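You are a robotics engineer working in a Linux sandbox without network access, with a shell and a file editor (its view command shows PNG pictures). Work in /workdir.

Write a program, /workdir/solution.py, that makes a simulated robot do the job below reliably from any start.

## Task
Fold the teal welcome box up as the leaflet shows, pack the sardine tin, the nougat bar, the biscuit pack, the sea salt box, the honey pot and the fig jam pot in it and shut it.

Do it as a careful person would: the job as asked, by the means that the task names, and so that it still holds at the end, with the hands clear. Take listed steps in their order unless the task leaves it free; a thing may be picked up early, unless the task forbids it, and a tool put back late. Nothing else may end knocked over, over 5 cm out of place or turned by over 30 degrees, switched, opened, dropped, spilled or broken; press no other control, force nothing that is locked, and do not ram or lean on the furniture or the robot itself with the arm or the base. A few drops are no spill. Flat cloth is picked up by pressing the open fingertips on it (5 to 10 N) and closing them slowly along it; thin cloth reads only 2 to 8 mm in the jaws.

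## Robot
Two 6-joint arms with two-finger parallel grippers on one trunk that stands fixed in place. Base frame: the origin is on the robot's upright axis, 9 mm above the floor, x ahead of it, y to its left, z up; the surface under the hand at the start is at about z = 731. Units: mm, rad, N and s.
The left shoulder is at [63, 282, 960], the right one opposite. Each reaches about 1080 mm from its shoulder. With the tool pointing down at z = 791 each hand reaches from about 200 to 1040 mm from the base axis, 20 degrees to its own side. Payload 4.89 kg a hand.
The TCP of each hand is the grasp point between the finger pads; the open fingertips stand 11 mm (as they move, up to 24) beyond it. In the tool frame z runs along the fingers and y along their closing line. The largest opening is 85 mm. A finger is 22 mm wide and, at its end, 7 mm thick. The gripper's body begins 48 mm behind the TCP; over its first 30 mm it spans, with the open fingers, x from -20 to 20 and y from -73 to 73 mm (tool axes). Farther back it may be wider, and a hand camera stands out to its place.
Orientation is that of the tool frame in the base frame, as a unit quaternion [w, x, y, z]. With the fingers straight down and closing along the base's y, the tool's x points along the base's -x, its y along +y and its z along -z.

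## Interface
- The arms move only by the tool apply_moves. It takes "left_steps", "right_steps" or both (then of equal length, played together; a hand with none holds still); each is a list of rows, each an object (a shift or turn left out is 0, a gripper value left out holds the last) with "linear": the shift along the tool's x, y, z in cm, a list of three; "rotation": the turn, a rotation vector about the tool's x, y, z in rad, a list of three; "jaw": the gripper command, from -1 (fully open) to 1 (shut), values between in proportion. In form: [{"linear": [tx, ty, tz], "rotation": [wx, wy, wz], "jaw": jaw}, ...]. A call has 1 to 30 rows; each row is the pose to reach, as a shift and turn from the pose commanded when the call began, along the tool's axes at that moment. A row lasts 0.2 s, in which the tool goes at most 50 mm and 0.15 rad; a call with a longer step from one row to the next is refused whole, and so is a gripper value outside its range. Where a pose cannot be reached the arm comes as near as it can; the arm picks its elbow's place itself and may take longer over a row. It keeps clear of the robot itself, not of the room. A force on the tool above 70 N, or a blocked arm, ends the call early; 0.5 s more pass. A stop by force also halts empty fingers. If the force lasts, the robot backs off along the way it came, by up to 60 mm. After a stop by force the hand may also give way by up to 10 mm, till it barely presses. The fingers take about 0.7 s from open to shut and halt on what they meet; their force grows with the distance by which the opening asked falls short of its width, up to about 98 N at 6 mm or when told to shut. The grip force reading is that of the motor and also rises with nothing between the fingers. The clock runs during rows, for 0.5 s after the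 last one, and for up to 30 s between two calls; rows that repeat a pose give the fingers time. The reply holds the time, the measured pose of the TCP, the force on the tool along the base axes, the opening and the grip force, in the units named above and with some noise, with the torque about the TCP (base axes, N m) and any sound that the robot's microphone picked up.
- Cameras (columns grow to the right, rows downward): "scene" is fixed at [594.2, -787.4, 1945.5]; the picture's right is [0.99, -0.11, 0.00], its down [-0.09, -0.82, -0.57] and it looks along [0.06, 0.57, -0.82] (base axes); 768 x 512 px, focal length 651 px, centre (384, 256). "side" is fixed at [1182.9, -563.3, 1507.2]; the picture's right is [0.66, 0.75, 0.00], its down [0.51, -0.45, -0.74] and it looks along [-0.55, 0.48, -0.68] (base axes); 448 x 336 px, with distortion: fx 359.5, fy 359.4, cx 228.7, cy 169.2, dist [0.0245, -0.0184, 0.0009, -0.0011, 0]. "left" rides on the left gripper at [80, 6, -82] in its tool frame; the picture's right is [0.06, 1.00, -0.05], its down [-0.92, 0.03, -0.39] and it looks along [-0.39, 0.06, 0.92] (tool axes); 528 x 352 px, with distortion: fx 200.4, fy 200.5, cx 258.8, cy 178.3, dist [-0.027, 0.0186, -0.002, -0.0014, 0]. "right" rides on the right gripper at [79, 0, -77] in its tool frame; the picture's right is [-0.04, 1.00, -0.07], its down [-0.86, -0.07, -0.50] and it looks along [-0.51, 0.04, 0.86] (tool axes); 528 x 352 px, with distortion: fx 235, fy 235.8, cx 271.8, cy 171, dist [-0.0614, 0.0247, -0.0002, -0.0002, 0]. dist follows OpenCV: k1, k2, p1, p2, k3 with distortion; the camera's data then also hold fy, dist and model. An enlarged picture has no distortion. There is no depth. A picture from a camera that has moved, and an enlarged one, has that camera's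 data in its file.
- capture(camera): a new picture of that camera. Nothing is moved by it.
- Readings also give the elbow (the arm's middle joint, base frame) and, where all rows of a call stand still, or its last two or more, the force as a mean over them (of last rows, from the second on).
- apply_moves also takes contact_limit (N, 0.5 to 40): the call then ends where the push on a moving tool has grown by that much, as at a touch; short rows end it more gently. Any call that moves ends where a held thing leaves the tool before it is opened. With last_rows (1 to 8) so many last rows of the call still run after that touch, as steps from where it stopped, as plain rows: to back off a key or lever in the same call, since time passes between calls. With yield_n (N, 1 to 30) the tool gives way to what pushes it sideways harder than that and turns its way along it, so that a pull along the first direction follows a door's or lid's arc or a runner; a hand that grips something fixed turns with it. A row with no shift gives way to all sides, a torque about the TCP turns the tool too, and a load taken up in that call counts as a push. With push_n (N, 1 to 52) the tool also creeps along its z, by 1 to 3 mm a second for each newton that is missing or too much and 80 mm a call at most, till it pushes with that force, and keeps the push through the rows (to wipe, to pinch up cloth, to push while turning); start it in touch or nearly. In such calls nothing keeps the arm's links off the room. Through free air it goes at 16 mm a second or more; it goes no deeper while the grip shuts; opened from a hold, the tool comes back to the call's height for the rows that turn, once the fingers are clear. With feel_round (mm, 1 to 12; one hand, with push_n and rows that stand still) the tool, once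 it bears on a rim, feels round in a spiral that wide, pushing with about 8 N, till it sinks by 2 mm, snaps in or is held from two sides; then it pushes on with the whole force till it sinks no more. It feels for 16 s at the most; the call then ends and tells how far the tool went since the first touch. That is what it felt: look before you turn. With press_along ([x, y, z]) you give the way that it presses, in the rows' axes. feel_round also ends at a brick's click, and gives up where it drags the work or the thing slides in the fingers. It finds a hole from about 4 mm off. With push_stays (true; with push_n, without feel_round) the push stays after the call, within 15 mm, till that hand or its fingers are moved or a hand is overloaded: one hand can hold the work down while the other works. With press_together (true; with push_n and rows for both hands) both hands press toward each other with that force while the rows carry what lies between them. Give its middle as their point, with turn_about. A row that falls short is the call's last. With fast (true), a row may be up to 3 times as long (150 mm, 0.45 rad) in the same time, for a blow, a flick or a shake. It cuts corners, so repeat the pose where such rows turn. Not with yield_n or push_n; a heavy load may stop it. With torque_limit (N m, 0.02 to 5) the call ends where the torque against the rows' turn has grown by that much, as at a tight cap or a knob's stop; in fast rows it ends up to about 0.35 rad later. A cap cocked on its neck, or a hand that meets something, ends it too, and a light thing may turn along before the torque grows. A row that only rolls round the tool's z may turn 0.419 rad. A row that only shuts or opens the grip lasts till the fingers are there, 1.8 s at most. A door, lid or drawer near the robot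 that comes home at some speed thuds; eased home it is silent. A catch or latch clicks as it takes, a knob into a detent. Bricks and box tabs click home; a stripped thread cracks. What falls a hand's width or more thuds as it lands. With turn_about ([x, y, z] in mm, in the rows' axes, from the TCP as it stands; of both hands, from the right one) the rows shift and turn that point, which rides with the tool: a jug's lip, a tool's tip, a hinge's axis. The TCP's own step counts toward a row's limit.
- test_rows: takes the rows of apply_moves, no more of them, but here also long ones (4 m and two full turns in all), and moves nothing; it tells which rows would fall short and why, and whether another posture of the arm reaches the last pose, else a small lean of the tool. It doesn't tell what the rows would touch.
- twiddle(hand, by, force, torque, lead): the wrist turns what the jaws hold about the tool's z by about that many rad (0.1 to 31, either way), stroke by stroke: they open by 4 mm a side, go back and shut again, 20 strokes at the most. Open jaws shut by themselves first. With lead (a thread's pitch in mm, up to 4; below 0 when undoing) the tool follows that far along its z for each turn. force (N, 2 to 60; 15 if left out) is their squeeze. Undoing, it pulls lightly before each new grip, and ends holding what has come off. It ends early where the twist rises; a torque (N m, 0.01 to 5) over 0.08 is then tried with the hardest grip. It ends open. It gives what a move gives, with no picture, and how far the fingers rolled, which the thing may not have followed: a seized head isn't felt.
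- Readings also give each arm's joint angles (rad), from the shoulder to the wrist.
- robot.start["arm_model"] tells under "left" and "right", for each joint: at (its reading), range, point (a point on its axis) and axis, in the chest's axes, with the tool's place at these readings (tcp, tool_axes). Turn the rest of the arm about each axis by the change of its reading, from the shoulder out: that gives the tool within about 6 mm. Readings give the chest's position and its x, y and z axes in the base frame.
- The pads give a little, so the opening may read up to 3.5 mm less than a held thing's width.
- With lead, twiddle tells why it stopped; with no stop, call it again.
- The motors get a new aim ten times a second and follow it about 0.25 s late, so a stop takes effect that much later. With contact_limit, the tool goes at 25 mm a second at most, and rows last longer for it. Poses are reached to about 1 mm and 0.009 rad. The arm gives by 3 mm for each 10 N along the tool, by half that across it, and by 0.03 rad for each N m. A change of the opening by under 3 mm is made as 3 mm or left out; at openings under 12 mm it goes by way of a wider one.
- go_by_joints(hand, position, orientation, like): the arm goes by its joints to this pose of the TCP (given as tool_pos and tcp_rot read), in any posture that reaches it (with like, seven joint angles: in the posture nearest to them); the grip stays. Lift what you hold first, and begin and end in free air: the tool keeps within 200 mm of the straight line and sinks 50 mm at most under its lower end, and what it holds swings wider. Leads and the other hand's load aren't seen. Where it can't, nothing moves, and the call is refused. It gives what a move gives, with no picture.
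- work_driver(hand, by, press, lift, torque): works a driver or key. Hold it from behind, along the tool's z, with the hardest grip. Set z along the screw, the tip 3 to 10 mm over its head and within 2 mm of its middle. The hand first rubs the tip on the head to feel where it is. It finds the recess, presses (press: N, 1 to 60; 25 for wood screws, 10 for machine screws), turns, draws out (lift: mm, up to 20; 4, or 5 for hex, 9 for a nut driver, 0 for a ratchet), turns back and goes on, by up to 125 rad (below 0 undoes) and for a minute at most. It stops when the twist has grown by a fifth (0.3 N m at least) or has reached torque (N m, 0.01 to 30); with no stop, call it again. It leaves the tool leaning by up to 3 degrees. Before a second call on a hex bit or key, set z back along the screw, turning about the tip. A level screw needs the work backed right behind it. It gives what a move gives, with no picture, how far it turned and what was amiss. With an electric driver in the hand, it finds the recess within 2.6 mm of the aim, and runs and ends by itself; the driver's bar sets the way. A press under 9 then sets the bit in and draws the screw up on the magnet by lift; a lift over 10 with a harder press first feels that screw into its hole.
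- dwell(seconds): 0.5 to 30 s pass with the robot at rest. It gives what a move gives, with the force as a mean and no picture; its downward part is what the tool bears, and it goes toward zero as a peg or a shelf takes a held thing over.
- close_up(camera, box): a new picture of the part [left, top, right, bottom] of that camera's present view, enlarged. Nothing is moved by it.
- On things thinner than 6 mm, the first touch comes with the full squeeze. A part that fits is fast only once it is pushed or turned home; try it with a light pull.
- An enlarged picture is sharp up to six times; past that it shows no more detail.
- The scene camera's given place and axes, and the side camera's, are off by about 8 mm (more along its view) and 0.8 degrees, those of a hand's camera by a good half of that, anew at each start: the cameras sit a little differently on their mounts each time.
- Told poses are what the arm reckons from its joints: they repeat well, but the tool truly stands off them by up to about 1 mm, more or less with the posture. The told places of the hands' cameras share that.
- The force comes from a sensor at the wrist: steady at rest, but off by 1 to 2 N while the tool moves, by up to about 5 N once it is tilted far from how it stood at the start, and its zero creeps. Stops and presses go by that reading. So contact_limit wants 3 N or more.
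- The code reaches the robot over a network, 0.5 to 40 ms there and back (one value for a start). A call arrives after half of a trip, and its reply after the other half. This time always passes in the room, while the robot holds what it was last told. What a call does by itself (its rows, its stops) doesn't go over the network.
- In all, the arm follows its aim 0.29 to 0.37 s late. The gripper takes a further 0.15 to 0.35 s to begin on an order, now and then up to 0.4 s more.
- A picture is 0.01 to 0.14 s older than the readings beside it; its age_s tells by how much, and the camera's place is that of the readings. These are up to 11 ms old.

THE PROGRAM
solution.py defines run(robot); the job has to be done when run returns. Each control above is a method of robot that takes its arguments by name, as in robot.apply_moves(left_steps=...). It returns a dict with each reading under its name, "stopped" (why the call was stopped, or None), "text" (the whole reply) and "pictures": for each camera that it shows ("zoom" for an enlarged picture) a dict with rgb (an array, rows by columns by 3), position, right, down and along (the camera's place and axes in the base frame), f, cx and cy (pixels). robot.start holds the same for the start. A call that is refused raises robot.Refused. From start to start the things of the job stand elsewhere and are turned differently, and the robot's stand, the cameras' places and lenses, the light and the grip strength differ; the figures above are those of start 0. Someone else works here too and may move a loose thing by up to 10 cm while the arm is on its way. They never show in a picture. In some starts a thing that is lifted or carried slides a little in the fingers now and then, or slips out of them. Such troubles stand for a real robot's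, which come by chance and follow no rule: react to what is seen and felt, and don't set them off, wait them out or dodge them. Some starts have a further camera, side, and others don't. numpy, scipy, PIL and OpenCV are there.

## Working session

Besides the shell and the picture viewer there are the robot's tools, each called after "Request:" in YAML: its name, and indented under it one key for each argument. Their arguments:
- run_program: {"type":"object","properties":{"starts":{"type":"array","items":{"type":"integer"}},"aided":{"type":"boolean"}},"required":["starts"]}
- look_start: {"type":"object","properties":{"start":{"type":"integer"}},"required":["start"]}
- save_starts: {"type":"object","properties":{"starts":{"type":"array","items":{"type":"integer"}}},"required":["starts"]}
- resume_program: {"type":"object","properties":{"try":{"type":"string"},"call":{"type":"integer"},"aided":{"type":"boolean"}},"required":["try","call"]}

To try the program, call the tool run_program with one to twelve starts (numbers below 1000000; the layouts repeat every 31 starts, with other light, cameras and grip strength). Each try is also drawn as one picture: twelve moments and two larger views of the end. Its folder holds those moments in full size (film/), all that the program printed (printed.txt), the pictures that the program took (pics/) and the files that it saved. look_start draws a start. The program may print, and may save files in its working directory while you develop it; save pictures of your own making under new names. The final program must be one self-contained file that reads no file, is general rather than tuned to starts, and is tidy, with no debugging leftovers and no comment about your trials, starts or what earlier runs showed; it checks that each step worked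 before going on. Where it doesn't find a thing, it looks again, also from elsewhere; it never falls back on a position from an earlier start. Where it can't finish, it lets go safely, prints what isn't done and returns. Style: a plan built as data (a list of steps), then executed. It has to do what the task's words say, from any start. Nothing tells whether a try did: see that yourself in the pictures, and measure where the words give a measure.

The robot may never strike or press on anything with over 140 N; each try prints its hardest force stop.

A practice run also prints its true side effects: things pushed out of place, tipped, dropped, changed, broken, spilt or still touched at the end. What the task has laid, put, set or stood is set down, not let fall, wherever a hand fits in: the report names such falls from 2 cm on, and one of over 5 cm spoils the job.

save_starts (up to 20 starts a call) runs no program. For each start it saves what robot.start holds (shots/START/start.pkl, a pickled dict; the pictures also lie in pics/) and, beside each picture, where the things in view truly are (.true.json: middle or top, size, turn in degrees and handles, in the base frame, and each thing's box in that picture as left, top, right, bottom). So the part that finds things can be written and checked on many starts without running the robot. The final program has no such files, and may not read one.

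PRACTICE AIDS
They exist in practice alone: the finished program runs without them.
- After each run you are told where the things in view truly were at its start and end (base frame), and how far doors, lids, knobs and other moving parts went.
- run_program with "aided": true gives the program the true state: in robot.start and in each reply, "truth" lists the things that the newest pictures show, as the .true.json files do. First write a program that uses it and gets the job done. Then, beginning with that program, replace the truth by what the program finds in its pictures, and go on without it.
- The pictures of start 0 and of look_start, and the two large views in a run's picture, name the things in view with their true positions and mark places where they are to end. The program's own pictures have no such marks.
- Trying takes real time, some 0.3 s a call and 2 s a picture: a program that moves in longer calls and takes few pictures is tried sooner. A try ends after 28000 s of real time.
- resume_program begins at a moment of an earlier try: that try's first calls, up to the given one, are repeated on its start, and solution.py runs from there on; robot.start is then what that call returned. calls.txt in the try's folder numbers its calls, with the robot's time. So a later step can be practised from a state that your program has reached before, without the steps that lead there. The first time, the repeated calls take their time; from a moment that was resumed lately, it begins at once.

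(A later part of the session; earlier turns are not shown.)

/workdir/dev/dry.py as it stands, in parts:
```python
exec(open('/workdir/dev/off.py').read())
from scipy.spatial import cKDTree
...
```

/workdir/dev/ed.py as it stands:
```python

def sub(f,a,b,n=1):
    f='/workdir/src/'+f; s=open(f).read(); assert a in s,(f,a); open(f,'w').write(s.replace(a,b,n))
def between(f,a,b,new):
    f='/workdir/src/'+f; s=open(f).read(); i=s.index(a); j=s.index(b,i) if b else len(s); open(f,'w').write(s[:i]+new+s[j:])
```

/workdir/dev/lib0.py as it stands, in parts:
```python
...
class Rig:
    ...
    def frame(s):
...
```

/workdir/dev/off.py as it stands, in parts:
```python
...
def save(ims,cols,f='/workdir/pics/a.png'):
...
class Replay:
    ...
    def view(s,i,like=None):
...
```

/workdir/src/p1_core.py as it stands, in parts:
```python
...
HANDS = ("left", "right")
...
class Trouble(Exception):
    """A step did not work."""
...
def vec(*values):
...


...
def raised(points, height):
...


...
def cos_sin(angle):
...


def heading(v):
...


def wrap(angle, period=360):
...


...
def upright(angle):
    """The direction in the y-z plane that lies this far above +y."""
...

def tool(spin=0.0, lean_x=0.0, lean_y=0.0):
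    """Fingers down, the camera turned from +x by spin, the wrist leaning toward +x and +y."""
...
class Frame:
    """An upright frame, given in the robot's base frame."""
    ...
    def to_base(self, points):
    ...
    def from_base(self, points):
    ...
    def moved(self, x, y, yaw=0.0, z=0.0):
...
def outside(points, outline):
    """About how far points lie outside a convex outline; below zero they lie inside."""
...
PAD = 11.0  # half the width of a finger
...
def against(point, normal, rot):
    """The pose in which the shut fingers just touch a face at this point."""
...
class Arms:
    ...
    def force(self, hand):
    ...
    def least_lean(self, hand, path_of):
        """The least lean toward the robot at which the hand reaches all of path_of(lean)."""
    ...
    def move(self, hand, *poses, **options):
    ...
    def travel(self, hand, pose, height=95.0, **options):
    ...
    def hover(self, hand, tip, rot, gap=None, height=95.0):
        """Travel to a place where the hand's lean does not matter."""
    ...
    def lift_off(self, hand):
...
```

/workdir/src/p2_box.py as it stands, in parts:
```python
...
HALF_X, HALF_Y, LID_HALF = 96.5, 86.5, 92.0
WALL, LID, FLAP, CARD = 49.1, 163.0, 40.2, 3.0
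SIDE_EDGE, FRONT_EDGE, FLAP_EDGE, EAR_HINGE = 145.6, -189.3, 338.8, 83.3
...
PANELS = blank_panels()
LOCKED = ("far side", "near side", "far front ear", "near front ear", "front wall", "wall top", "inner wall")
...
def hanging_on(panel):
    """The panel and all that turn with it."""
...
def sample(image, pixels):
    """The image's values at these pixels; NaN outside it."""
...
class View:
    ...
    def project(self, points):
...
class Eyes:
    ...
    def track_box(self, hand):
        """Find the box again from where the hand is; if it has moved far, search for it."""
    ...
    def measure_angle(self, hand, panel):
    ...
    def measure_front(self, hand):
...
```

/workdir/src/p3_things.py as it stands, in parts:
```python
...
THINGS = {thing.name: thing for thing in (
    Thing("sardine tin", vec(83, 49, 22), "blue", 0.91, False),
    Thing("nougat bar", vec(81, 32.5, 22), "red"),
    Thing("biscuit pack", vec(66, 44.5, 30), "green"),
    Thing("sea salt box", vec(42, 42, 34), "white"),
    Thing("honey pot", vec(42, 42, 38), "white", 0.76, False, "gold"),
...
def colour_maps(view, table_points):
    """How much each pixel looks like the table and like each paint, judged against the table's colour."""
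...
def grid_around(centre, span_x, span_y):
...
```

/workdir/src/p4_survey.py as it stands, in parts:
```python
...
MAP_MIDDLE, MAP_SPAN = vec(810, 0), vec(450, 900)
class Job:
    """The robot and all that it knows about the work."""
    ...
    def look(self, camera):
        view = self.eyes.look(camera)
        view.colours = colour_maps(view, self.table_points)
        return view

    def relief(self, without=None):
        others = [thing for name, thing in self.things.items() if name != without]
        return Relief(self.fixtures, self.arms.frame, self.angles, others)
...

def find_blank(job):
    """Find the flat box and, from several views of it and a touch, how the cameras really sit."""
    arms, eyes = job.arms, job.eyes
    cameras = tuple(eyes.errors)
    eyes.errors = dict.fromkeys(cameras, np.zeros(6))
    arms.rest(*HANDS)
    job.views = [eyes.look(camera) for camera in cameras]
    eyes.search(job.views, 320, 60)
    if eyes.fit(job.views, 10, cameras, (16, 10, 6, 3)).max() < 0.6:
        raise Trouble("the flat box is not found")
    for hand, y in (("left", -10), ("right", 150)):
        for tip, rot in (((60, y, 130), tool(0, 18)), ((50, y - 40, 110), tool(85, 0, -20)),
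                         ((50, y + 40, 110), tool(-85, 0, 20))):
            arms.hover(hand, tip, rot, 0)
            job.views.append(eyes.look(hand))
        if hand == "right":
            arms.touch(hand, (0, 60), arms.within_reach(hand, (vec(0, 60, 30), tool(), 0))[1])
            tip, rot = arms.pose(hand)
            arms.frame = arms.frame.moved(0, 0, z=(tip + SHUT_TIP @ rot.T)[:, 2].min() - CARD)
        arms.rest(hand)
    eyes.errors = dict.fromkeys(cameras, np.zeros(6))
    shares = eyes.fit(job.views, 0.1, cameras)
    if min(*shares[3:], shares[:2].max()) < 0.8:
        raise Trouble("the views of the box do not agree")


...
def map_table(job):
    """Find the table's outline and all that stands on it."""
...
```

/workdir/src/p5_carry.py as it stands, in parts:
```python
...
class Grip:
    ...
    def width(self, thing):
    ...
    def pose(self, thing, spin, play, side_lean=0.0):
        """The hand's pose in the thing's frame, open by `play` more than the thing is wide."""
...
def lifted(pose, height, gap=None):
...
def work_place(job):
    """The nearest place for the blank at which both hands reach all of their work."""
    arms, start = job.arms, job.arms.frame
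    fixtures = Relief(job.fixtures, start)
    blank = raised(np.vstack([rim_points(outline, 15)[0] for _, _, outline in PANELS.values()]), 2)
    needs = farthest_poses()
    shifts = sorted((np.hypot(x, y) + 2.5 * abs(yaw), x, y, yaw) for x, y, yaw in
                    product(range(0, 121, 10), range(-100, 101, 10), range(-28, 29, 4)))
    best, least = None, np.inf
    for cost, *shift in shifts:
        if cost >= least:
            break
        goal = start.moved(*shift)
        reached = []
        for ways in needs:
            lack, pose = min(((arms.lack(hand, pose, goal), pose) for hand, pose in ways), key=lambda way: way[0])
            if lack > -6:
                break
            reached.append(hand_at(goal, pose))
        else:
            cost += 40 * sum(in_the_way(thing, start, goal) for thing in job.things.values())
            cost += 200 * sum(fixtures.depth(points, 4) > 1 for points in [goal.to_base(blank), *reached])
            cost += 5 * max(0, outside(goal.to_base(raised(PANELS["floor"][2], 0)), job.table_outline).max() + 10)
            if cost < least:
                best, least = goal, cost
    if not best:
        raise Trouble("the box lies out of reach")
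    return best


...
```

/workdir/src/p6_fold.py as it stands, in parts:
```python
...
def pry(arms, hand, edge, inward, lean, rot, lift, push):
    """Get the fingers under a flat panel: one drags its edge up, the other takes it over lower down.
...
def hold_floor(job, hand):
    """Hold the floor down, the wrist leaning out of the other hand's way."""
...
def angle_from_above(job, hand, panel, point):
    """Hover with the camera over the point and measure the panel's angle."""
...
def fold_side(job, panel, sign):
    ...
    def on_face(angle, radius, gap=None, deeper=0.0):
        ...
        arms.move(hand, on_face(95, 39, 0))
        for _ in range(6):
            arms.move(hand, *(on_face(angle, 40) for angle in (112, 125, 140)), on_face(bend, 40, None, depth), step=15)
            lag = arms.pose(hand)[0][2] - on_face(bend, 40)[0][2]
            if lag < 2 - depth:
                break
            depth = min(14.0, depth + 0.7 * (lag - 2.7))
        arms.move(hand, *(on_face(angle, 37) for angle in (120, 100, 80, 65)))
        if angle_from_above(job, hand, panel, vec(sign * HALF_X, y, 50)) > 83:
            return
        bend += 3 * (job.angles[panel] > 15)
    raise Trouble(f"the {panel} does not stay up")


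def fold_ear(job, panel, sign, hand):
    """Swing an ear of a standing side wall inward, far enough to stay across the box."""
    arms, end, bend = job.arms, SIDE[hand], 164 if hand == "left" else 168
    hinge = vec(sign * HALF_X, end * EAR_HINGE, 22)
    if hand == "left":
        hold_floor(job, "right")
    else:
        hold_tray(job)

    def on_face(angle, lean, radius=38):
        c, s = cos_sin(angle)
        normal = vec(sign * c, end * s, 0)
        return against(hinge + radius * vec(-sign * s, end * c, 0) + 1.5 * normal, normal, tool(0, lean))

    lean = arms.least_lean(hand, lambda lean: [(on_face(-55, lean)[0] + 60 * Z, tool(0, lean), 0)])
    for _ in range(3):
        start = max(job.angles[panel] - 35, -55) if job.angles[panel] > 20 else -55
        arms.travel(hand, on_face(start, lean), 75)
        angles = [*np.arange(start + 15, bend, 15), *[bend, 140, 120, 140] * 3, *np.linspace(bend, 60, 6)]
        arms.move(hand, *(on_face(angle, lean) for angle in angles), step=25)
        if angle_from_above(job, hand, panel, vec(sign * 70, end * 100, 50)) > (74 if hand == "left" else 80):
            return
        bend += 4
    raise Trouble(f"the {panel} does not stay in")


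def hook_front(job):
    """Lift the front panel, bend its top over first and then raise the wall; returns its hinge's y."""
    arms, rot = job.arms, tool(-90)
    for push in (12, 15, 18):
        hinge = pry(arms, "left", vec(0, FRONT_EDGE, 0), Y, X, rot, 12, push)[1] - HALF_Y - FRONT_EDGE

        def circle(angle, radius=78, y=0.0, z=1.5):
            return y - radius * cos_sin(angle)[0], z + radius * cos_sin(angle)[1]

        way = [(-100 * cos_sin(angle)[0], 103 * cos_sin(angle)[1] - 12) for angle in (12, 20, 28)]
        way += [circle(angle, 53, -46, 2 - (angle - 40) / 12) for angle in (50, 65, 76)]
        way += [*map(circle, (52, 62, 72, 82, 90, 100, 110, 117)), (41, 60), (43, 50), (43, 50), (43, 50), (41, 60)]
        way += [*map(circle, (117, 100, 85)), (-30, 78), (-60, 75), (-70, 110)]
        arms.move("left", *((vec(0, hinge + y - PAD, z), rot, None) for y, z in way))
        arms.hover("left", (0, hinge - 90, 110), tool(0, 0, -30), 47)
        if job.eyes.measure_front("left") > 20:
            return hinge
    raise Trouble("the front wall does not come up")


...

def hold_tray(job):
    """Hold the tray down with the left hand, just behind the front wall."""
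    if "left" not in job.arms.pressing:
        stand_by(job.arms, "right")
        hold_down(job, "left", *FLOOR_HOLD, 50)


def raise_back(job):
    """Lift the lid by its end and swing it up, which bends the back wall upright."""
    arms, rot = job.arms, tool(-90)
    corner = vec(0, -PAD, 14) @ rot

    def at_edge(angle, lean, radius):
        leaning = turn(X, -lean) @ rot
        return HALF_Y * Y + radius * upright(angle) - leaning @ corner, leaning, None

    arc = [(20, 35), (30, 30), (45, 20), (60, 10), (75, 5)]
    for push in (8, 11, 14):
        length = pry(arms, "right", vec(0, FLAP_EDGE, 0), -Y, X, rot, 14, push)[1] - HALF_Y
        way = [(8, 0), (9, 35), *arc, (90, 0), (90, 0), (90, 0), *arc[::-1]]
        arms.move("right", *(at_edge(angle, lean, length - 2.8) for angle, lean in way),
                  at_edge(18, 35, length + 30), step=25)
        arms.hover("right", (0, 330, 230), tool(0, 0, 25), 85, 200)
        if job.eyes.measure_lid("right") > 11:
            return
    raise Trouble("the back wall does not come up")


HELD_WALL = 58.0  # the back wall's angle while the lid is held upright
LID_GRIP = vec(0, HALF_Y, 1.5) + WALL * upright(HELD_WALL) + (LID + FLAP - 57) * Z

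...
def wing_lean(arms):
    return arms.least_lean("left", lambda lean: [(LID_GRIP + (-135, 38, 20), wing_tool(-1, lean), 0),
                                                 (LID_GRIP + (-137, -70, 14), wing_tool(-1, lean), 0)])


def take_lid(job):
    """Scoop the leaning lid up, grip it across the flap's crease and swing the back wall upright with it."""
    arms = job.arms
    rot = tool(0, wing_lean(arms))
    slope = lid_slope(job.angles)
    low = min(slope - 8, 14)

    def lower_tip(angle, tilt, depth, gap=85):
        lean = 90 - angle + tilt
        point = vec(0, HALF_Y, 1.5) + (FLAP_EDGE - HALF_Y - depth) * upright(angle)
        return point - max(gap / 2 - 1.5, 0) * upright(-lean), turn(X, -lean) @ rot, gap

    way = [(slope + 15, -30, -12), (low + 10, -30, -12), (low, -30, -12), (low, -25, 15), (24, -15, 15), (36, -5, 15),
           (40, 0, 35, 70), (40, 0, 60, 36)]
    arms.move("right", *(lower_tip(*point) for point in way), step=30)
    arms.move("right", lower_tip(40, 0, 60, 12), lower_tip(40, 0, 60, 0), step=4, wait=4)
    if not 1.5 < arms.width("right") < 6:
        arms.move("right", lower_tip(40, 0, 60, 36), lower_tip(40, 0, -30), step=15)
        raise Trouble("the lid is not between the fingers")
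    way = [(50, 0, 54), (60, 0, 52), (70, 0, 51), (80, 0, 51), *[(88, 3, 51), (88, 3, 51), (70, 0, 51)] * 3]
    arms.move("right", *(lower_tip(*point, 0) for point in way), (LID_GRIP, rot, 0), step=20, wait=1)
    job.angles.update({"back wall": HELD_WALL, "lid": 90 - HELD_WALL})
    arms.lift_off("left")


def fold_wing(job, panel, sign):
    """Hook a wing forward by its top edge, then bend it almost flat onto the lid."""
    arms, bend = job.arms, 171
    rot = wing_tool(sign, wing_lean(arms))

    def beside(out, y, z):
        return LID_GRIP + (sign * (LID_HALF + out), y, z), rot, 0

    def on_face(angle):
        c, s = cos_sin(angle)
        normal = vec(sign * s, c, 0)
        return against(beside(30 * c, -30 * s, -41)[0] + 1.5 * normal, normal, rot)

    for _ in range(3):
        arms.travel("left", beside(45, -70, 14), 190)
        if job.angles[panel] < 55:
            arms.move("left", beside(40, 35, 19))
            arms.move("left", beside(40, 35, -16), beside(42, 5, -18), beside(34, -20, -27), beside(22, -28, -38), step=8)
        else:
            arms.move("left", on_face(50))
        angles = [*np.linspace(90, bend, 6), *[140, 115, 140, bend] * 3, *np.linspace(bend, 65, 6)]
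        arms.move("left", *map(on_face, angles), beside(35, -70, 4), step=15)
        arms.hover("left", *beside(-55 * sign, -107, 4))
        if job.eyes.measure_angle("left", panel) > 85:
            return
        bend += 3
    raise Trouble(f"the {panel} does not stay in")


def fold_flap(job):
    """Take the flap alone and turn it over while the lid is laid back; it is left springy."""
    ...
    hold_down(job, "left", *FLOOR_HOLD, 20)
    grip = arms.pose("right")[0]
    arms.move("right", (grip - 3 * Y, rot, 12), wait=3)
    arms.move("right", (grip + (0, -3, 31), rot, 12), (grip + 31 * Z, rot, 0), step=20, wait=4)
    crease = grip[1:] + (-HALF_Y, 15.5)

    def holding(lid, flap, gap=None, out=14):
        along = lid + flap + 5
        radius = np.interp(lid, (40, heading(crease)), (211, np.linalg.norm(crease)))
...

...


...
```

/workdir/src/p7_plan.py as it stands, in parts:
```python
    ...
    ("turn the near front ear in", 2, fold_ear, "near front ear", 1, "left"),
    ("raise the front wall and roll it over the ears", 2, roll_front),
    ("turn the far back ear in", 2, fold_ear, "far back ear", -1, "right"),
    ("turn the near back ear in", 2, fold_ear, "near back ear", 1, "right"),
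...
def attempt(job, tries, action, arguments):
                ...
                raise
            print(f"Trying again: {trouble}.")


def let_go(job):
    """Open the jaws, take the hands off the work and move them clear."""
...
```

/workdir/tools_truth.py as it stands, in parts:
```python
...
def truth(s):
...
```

View /workdir/pics/a.png

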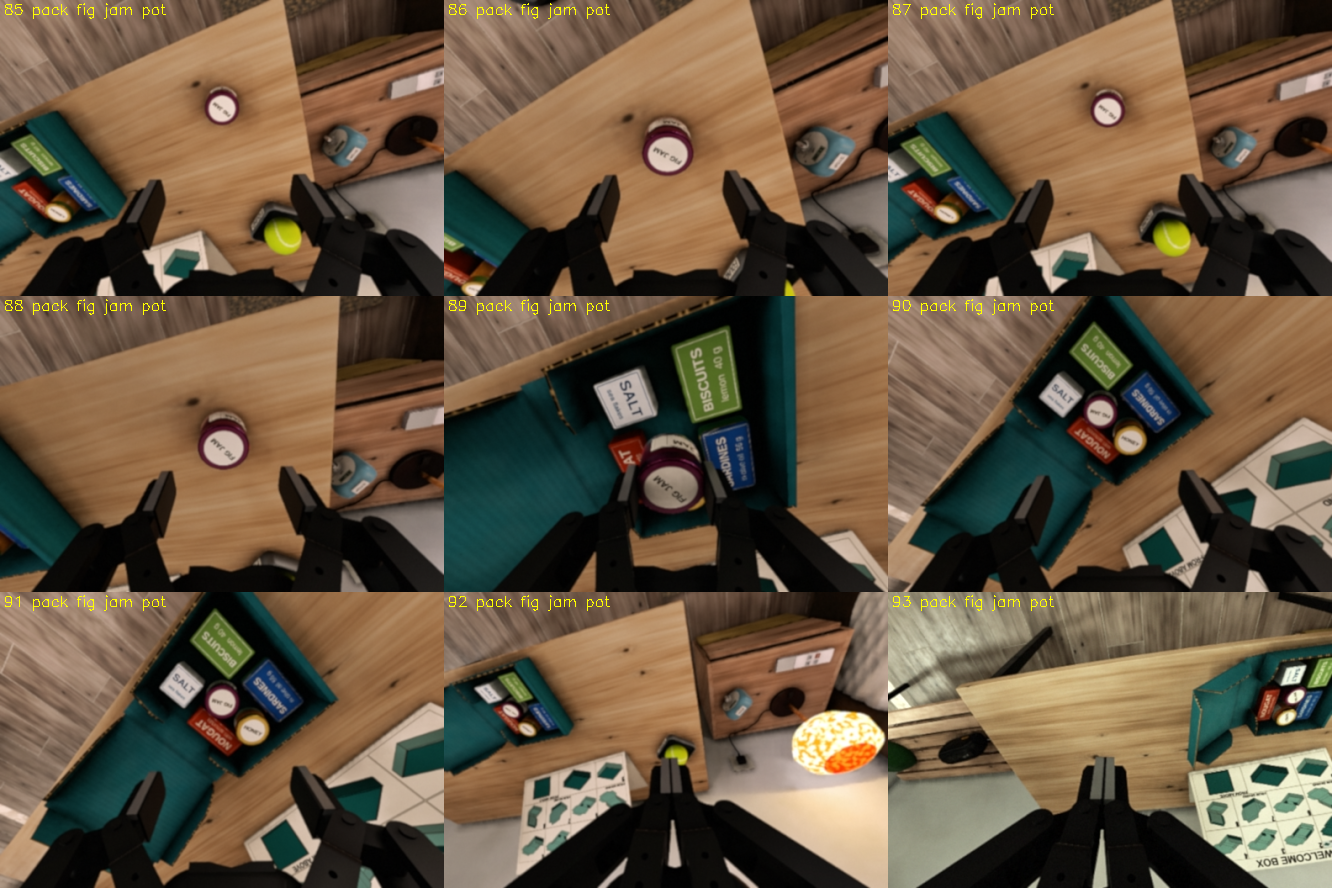

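```bash
cd /workdir
python3 - <<'E'
exec(open('/workdir/dev/ed.py').read())
sub('p4_survey.py','''        view.colours = colour_maps(view, self.table_points)
        return view
''','''        view.colours = colour_maps(view, self.table_points)
        tray = view.project(self.arms.frame.to_base(np.vstack([raised(PANELS["floor"][2], z) for z in (0, WALL)])))
        cv2.fillConvexPoly(view.colours["ground"], cv2.convexHull(np.clip(tray, -2000, 2000).astype(np.int32)), 1)
        return view
''')
between('p6_fold.py','''    def on_face(angle, lean, radius=38):''','''    lean = arms.least_lean(hand, lambda lean: [(on_face''','''    def on_face(angle, lean):
        # High up and drawing toward the crease, the fingers keep the ear's corner out of the floor's slot.
        c, s = cos_sin(angle)
        normal = vec(sign * c, end * s, 0)
        radius, height = np.interp(angle, (-55, 30, 110), (38, 46, 37)), np.interp(angle, (110, 145), (32, 22))
        return against(hinge + vec(-sign * s * radius, end * c * radius, height) + 1.5 * normal, normal, tool(0, lean))

''')
sub('p6_fold.py','hinge = vec(sign * HALF_X, end * EAR_HINGE, 22)','hinge = vec(sign * HALF_X, end * EAR_HINGE, 0)')
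sub('p6_fold.py','[(on_face(-55, lean)[0] + 60 * Z, tool(0, lean), 0)]','[lifted(on_face(-55, lean), 46, 0)]')
sub('p6_fold.py','(74 if hand == "left" else 80)','(72 if hand == "left" else 79)')
sub('p6_fold.py','''        if angle_from_above(job, hand, panel, vec(sign * HALF_X, y, 50)) > 83:
            return
''','''        if angle_from_above(job, hand, panel, vec(sign * HALF_X, y, 50)) > 83:
            job.angles.update(dict.fromkeys(hanging_on(panel)[1:], -31.0))  # the floor has bent the ears back
            return
''')
between('p6_fold.py','def hook_front','def hold_tray','''def raise_front(job):
    """Lift the front panel, bend its top over first and then raise the wall."""
    arms, rot = job.arms, tool(-90)
    hold_floor(job, "right")

    def circle(angle, radius=78, y=0.0, z=1.5):
        return y - radius * cos_sin(angle)[0], z + radius * cos_sin(angle)[1]

    way = [(-100 * cos_sin(angle)[0], 103 * cos_sin(angle)[1] - 12) for angle in (12, 20, 28)]
    way += [circle(angle, 53, -46, 2 - (angle - 40) / 12) for angle in (50, 65, 76)]
    way += [*map(circle, (52, 62, 72, 82, 90, 100, 110, 117)), (41, 60), (43, 50), (43, 50), (43, 50), (41, 60)]
    way += [*map(circle, (117, 100, 85)), (-30, 78), (-60, 75), (-70, 110)]
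    for push in (12, 15, 18):
        edge = pry(arms, "left", vec(0, FRONT_EDGE, 0), Y, X, rot, 12, push)
        arms.frame = arms.frame.moved(0, np.clip(edge[1] - FRONT_EDGE, -2, 2))
        arms.move("left", *((vec(0, y - HALF_Y - PAD, z), rot, None) for y, z in way))
        arms.hover("left", (0, -175, 110), tool(0, 0, -30), 47)
        if job.eyes.measure_front("left") > 20:
            return
        job.eyes.track_box("left")
    raise Trouble("the front wall does not come up")


def roll_front(job):
    """Roll the inner wall over the ears, pinch it and push it down till its tabs click into the floor."""
    arms = job.arms
    hold_floor(job, "right")

    def inner_tip(y, z, lean, gap):
        return vec(0, y - HALF_Y, z) - gap / 2 * upright(lean), tool(0, 0, -lean), gap

    def folding(angle, lean):
        c, s = cos_sin(angle)
        y = 6.8 + 33 * c + s
        return inner_tip(y, 50.7 - 33 * s - 1.5 * c, lean, (y + 2.5) / cos_sin(lean)[0])

    arms.travel("left", inner_tip(-60, 75, 30, 47), 100)
    over = ((-30, 77), (-10, 78), (10, 75), (26, 66), (35, 57), (39, 49))
    arms.move("left", *(inner_tip(y, z, 30, 47) for y, z in over), step=7)
    for angle, lean in ((15, 24), (30, 18), (45, 12), (60, 6)):
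        arms.move("left", folding(angle, lean), step=3, wait=1)
    for y, z in ((22, 17), (19, 17), (16, 18), (13, 19), (10, 20), (7, 21)):
        arms.move("left", inner_tip(y, z, 0, y + 1.5), step=3, wait=2)
    arms.move("left", *(lifted(inner_tip(8, z, 0, 8.5), 0) for z in (4, 4, 4, 12)), step=3)
    arms.move("left", inner_tip(13, 14, 0, 20), wait=3)
    top = vec(0, 10 - HALF_Y, 0)
    arms.move("left", inner_tip(13, 70, 0, 20), (top + 70 * Z, tool(), 0), step=20, wait=2)
    arms.move("left", (top + 40 * Z, tool(), None), step=5)
    arms.move("left", (top + 90 * Z, tool(), None))
    if arms.clicks < 2:
        raise Trouble("the inner wall's tabs did not click home")
    job.angles.update(dict.fromkeys(LOCKED, 90.0))


''')
sub('p6_fold.py','''    corner = vec(0, -PAD, 14) @ rot
''','''    corner = vec(0, -PAD, 14) @ rot
    hold_tray(job)
''')
sub('p6_fold.py','LID_GRIP = vec(0, HALF_Y, 1.5) + WALL * upright(HELD_WALL) + (LID + FLAP - 57) * Z','LID_FOOT = vec(0, HALF_Y, 1.5) + WALL * upright(HELD_WALL)')
sub('p6_fold.py','LID_GRIP + (-135, 38, 20)','LID_FOOT + (-135, 38, 167)')
sub('p6_fold.py','LID_GRIP + (-137, -70, 14)','LID_FOOT + (-137, -70, 162)')
between('p6_fold.py','''    way = [(slope + 15''','def fold_wing','''    way = [(slope + 15, -30, -12), (low + 10, -30, -12), (low, -30, -12), (low, -25, 15), (24, -15, 15), (36, -5, 15),
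           (40, 0, 35, 70), (40, 0, 65, 36)]
    arms.travel("right", lower_tip(*way[0]), 200)
    arms.move("right", *(lower_tip(*point) for point in way), step=30)
    arms.move("right", lower_tip(40, 0, 65, 12), lower_tip(40, 0, 65, 0), step=4, wait=4)
    if not 1.5 < arms.width("right") < 6:
        arms.move("right", lower_tip(40, 0, 60, 36), lower_tip(40, 0, -30), step=15)
        raise Trouble("the lid is not between the fingers")
    # A light pull keeps the lid's own crease straight; where it slackens tells how deep the grip is.
    way = [(50, 0, 54), (60, 0, 50), (70, 0, 48), (80, 0, 47), *[(70, 0, 47), (88, 3, 47), (88, 3, 47)] * 3]
    arms.move("right", *(lower_tip(*point, 0) for point in way), step=20)
    for depth in range(49, 66, 3):
        arms.move("right", lower_tip(86, 0, depth, 0))
        if arms.force("right")[2] > -5:
            break
    arms.move("right", (LID_FOOT + (arms.pose("right")[0][2] - 1 - WALL) * Z, rot, 0), step=10, wait=1)
    job.angles.update({"back wall": HELD_WALL, "lid": 90 - HELD_WALL})
    arms.lift_off("left")


''')
sub('p6_fold.py','''    rot = tool(0, wing_lean(arms))
    slope =''','''    hold_tray(job)
    rot = tool(0, wing_lean(arms))
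    slope =''')
sub('p6_fold.py','return LID_GRIP + (sign','return LID_FOOT + (sign')
sub('p6_fold.py','-30 * s, -41)','-30 * s, 106)')
sub('p6_fold.py','beside(45, -70, 14), 190)','beside(45, -70, 162), 190)')
sub('p6_fold.py','beside(40, 35, 19))','beside(40, 35, 166))')
sub('p6_fold.py','beside(40, 35, -16), beside(42, 5, -18), beside(34, -20, -27), beside(22, -28, -38)','beside(40, 35, 133), beside(42, 5, 131), beside(34, -20, 122), beside(22, -28, 110)')
sub('p6_fold.py','beside(35, -70, 4)','beside(35, -70, 152)')
sub('p6_fold.py','-107, 4))','-107, 152))')
sub('p6_fold.py','arms, bend = job.arms, 171','arms, bend = job.arms, 172')
sub('p6_fold.py','if job.eyes.measure_angle("left", panel) > 85:','if job.eyes.measure_angle("left", panel) > 86:')
between('p6_fold.py','''    grip = arms.pose("right")[0]''','''    def holding''','''    grip = arms.pose("right")[0]
    higher = vec(*grip[:2], LID_FOOT[2] + LID + 14)
    crease = higher[1:] - (HALF_Y, 15.5)
    arms.move("right", (grip - 3 * Y, rot, 12), wait=3)
    arms.move("right", (higher - 3 * Y, rot, 12), (higher, rot, 0), step=20, wait=4)

''')
sub('p7_plan.py','''    ("raise the front wall and roll it over the ears", 2, roll_front),
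''','''    ("raise the front wall", 2, raise_front),
    ("roll the inner wall over the ears", 3, roll_front),
''')
sub('p7_plan.py','''            print(f"Trying again: {trouble}.")
''','''            print(f"Trying again: {trouble}.")
            for hand in HANDS:
                job.arms.lift_off(hand)
''')
sub('p5_carry.py','cost += 5 * max(0, outside(goal.to_base(raised(PANELS["floor"][2], 0)), job.table_outline).max() + 10)','cost += 10 * max(0, outside(goal.to_base(raised(PANELS["floor"][2], 0)), job.table_outline).max() + 25)')
E
cat > dev/t7.py <<'E'
exec(open('/workdir/dev/off.py').read())
ims=[]
for d in sys.argv[1:]:
    R=Replay(d); j=Job(R); k=[i for i,h in enumerate(R.shots) if h['tag'].startswith('find_blank') or i<10][-1]; j.views=[R.view(i,k) for i in range(k-9,k)]; j.arms.frame=F=R.arms.frame; n=int(d.split('start')[1]); T=truth(n%31)
    def find_near(job,name,p): print('   near',name); job.things[name]=replace(THINGS[name],frame=Frame(vec(*T[name]['centre'][:2],j.arms.frame.origin[2]),T[name]['yaw'])); return True
    map_table(j); g=work_place(j)
    G=grid_around(vec(*MAP_MIDDLE,F.origin[2]),*MAP_SPAN); px=lambda p:((p[:,:2]-G[0,0,:2])/3)[:,::-1].astype(np.int32)
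    im=np.nan_to_num(sample(j.views[2].rgb,j.views[2].project(G))); fx=j.fixtures[::3,::3]; im[fx>0]=im[fx>0]*.4+np.stack([fx[fx>0]*.7,0*fx[fx>0],150-fx[fx>0]*.7],-1); cv2.polylines(im,[px(j.table_outline)],True,(0,255,0),1)
    for _,_,o in PANELS.values(): cv2.polylines(im,[px(g.to_base(raised(o,0)))],True,(255,255,255))
    e=j.table_outline; print(n,F.from_base(g.origin)[:2].round(),round(g.yaw-F.yaw),'inside %.0f'%-outside(F.origin,e),'tableyaw %.0f'%wrap(heading(e[1]-e[0])-F.yaw),'margin %.0f'%-outside(g.to_base(raised(PANELS["floor"][2], 0)),e).max())
    im=im[::-1,::-1][10:-20,70:-30].copy(); cv2.putText(im,str(n),(3,20),0,.7,(255,255,0),2); ims.append(im)
save([cv2.resize(i,None,fx=.9,fy=.9,interpolation=cv2.INTER_AREA) for i in ims],3)
E
python3 dev/t7.py 045_start{0,13,19,29} 042_start{1,3,8,11} 043_start10; python3 dev/dry.py 29 0
```

```text
0 [-0. 10.] -12 inside 165 tableyaw -25 margin 56
13 [ 0. 10.] 8 inside 129 tableyaw 7 margin 30
19 [30.  0.] -24 inside 129 tableyaw 0 margin -25
29 [60. 10.] 28 inside 183 tableyaw 30 margin 27
1 [70. 10.] 20 inside 189 tableyaw 22 margin 21
3 [ 40. -30.] 0 inside 207 tableyaw 2 margin 69
8 [ 20. -10.] 8 inside 141 tableyaw 9 margin 25
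11 [  0. -10.] 0 inside 147 tableyaw 31 margin 25
10 [ 20. -50.] 0 inside 159 tableyaw -1 margin 39
29 t504 fold_wing far wing:hands-1[-131,146,184][1,113,199]; fold_wing near wing:hands-1[133,146,177][1,113,199]
0 t467 fold_wing far wing:hands-3[-132,146,197][0,113,199]; fold_wing near wing:hands-2[132,146,204][0,113,199]
```

View /workdir/pics/a.png

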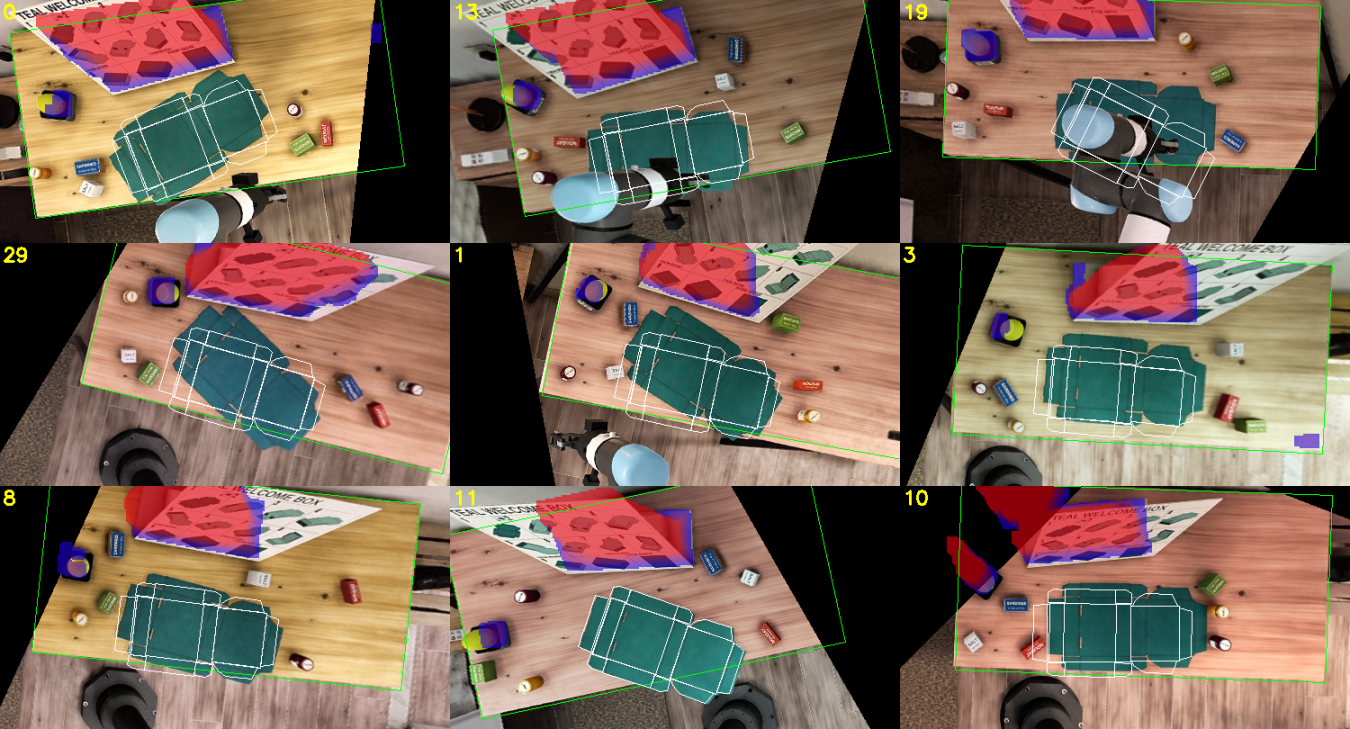

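```bash
cd /workdir; ls; cat build.sh; wc -l src/*.py
```

```text
build.sh
dev
full.txt
mont.py
pics
runs
shots
solution.py
src
start0
tools_truth.py
#!/bin/bash
cd /workdir; cat src/p[0-9]*.py $(for d in "$@"; do echo src/dev_$d.py; done) > solution.py; python3 -c "import solution" && wc -l solution.py
   20 src/dev_a.py
   46 src/dev_b.py
   24 src/dev_log.py
  387 src/p1_core.py
  268 src/p2_box.py
  172 src/p3_things.py
  203 src/p4_survey.py
  297 src/p5_carry.py
  391 src/p6_fold.py
   61 src/p7_plan.py
 1869 total
```

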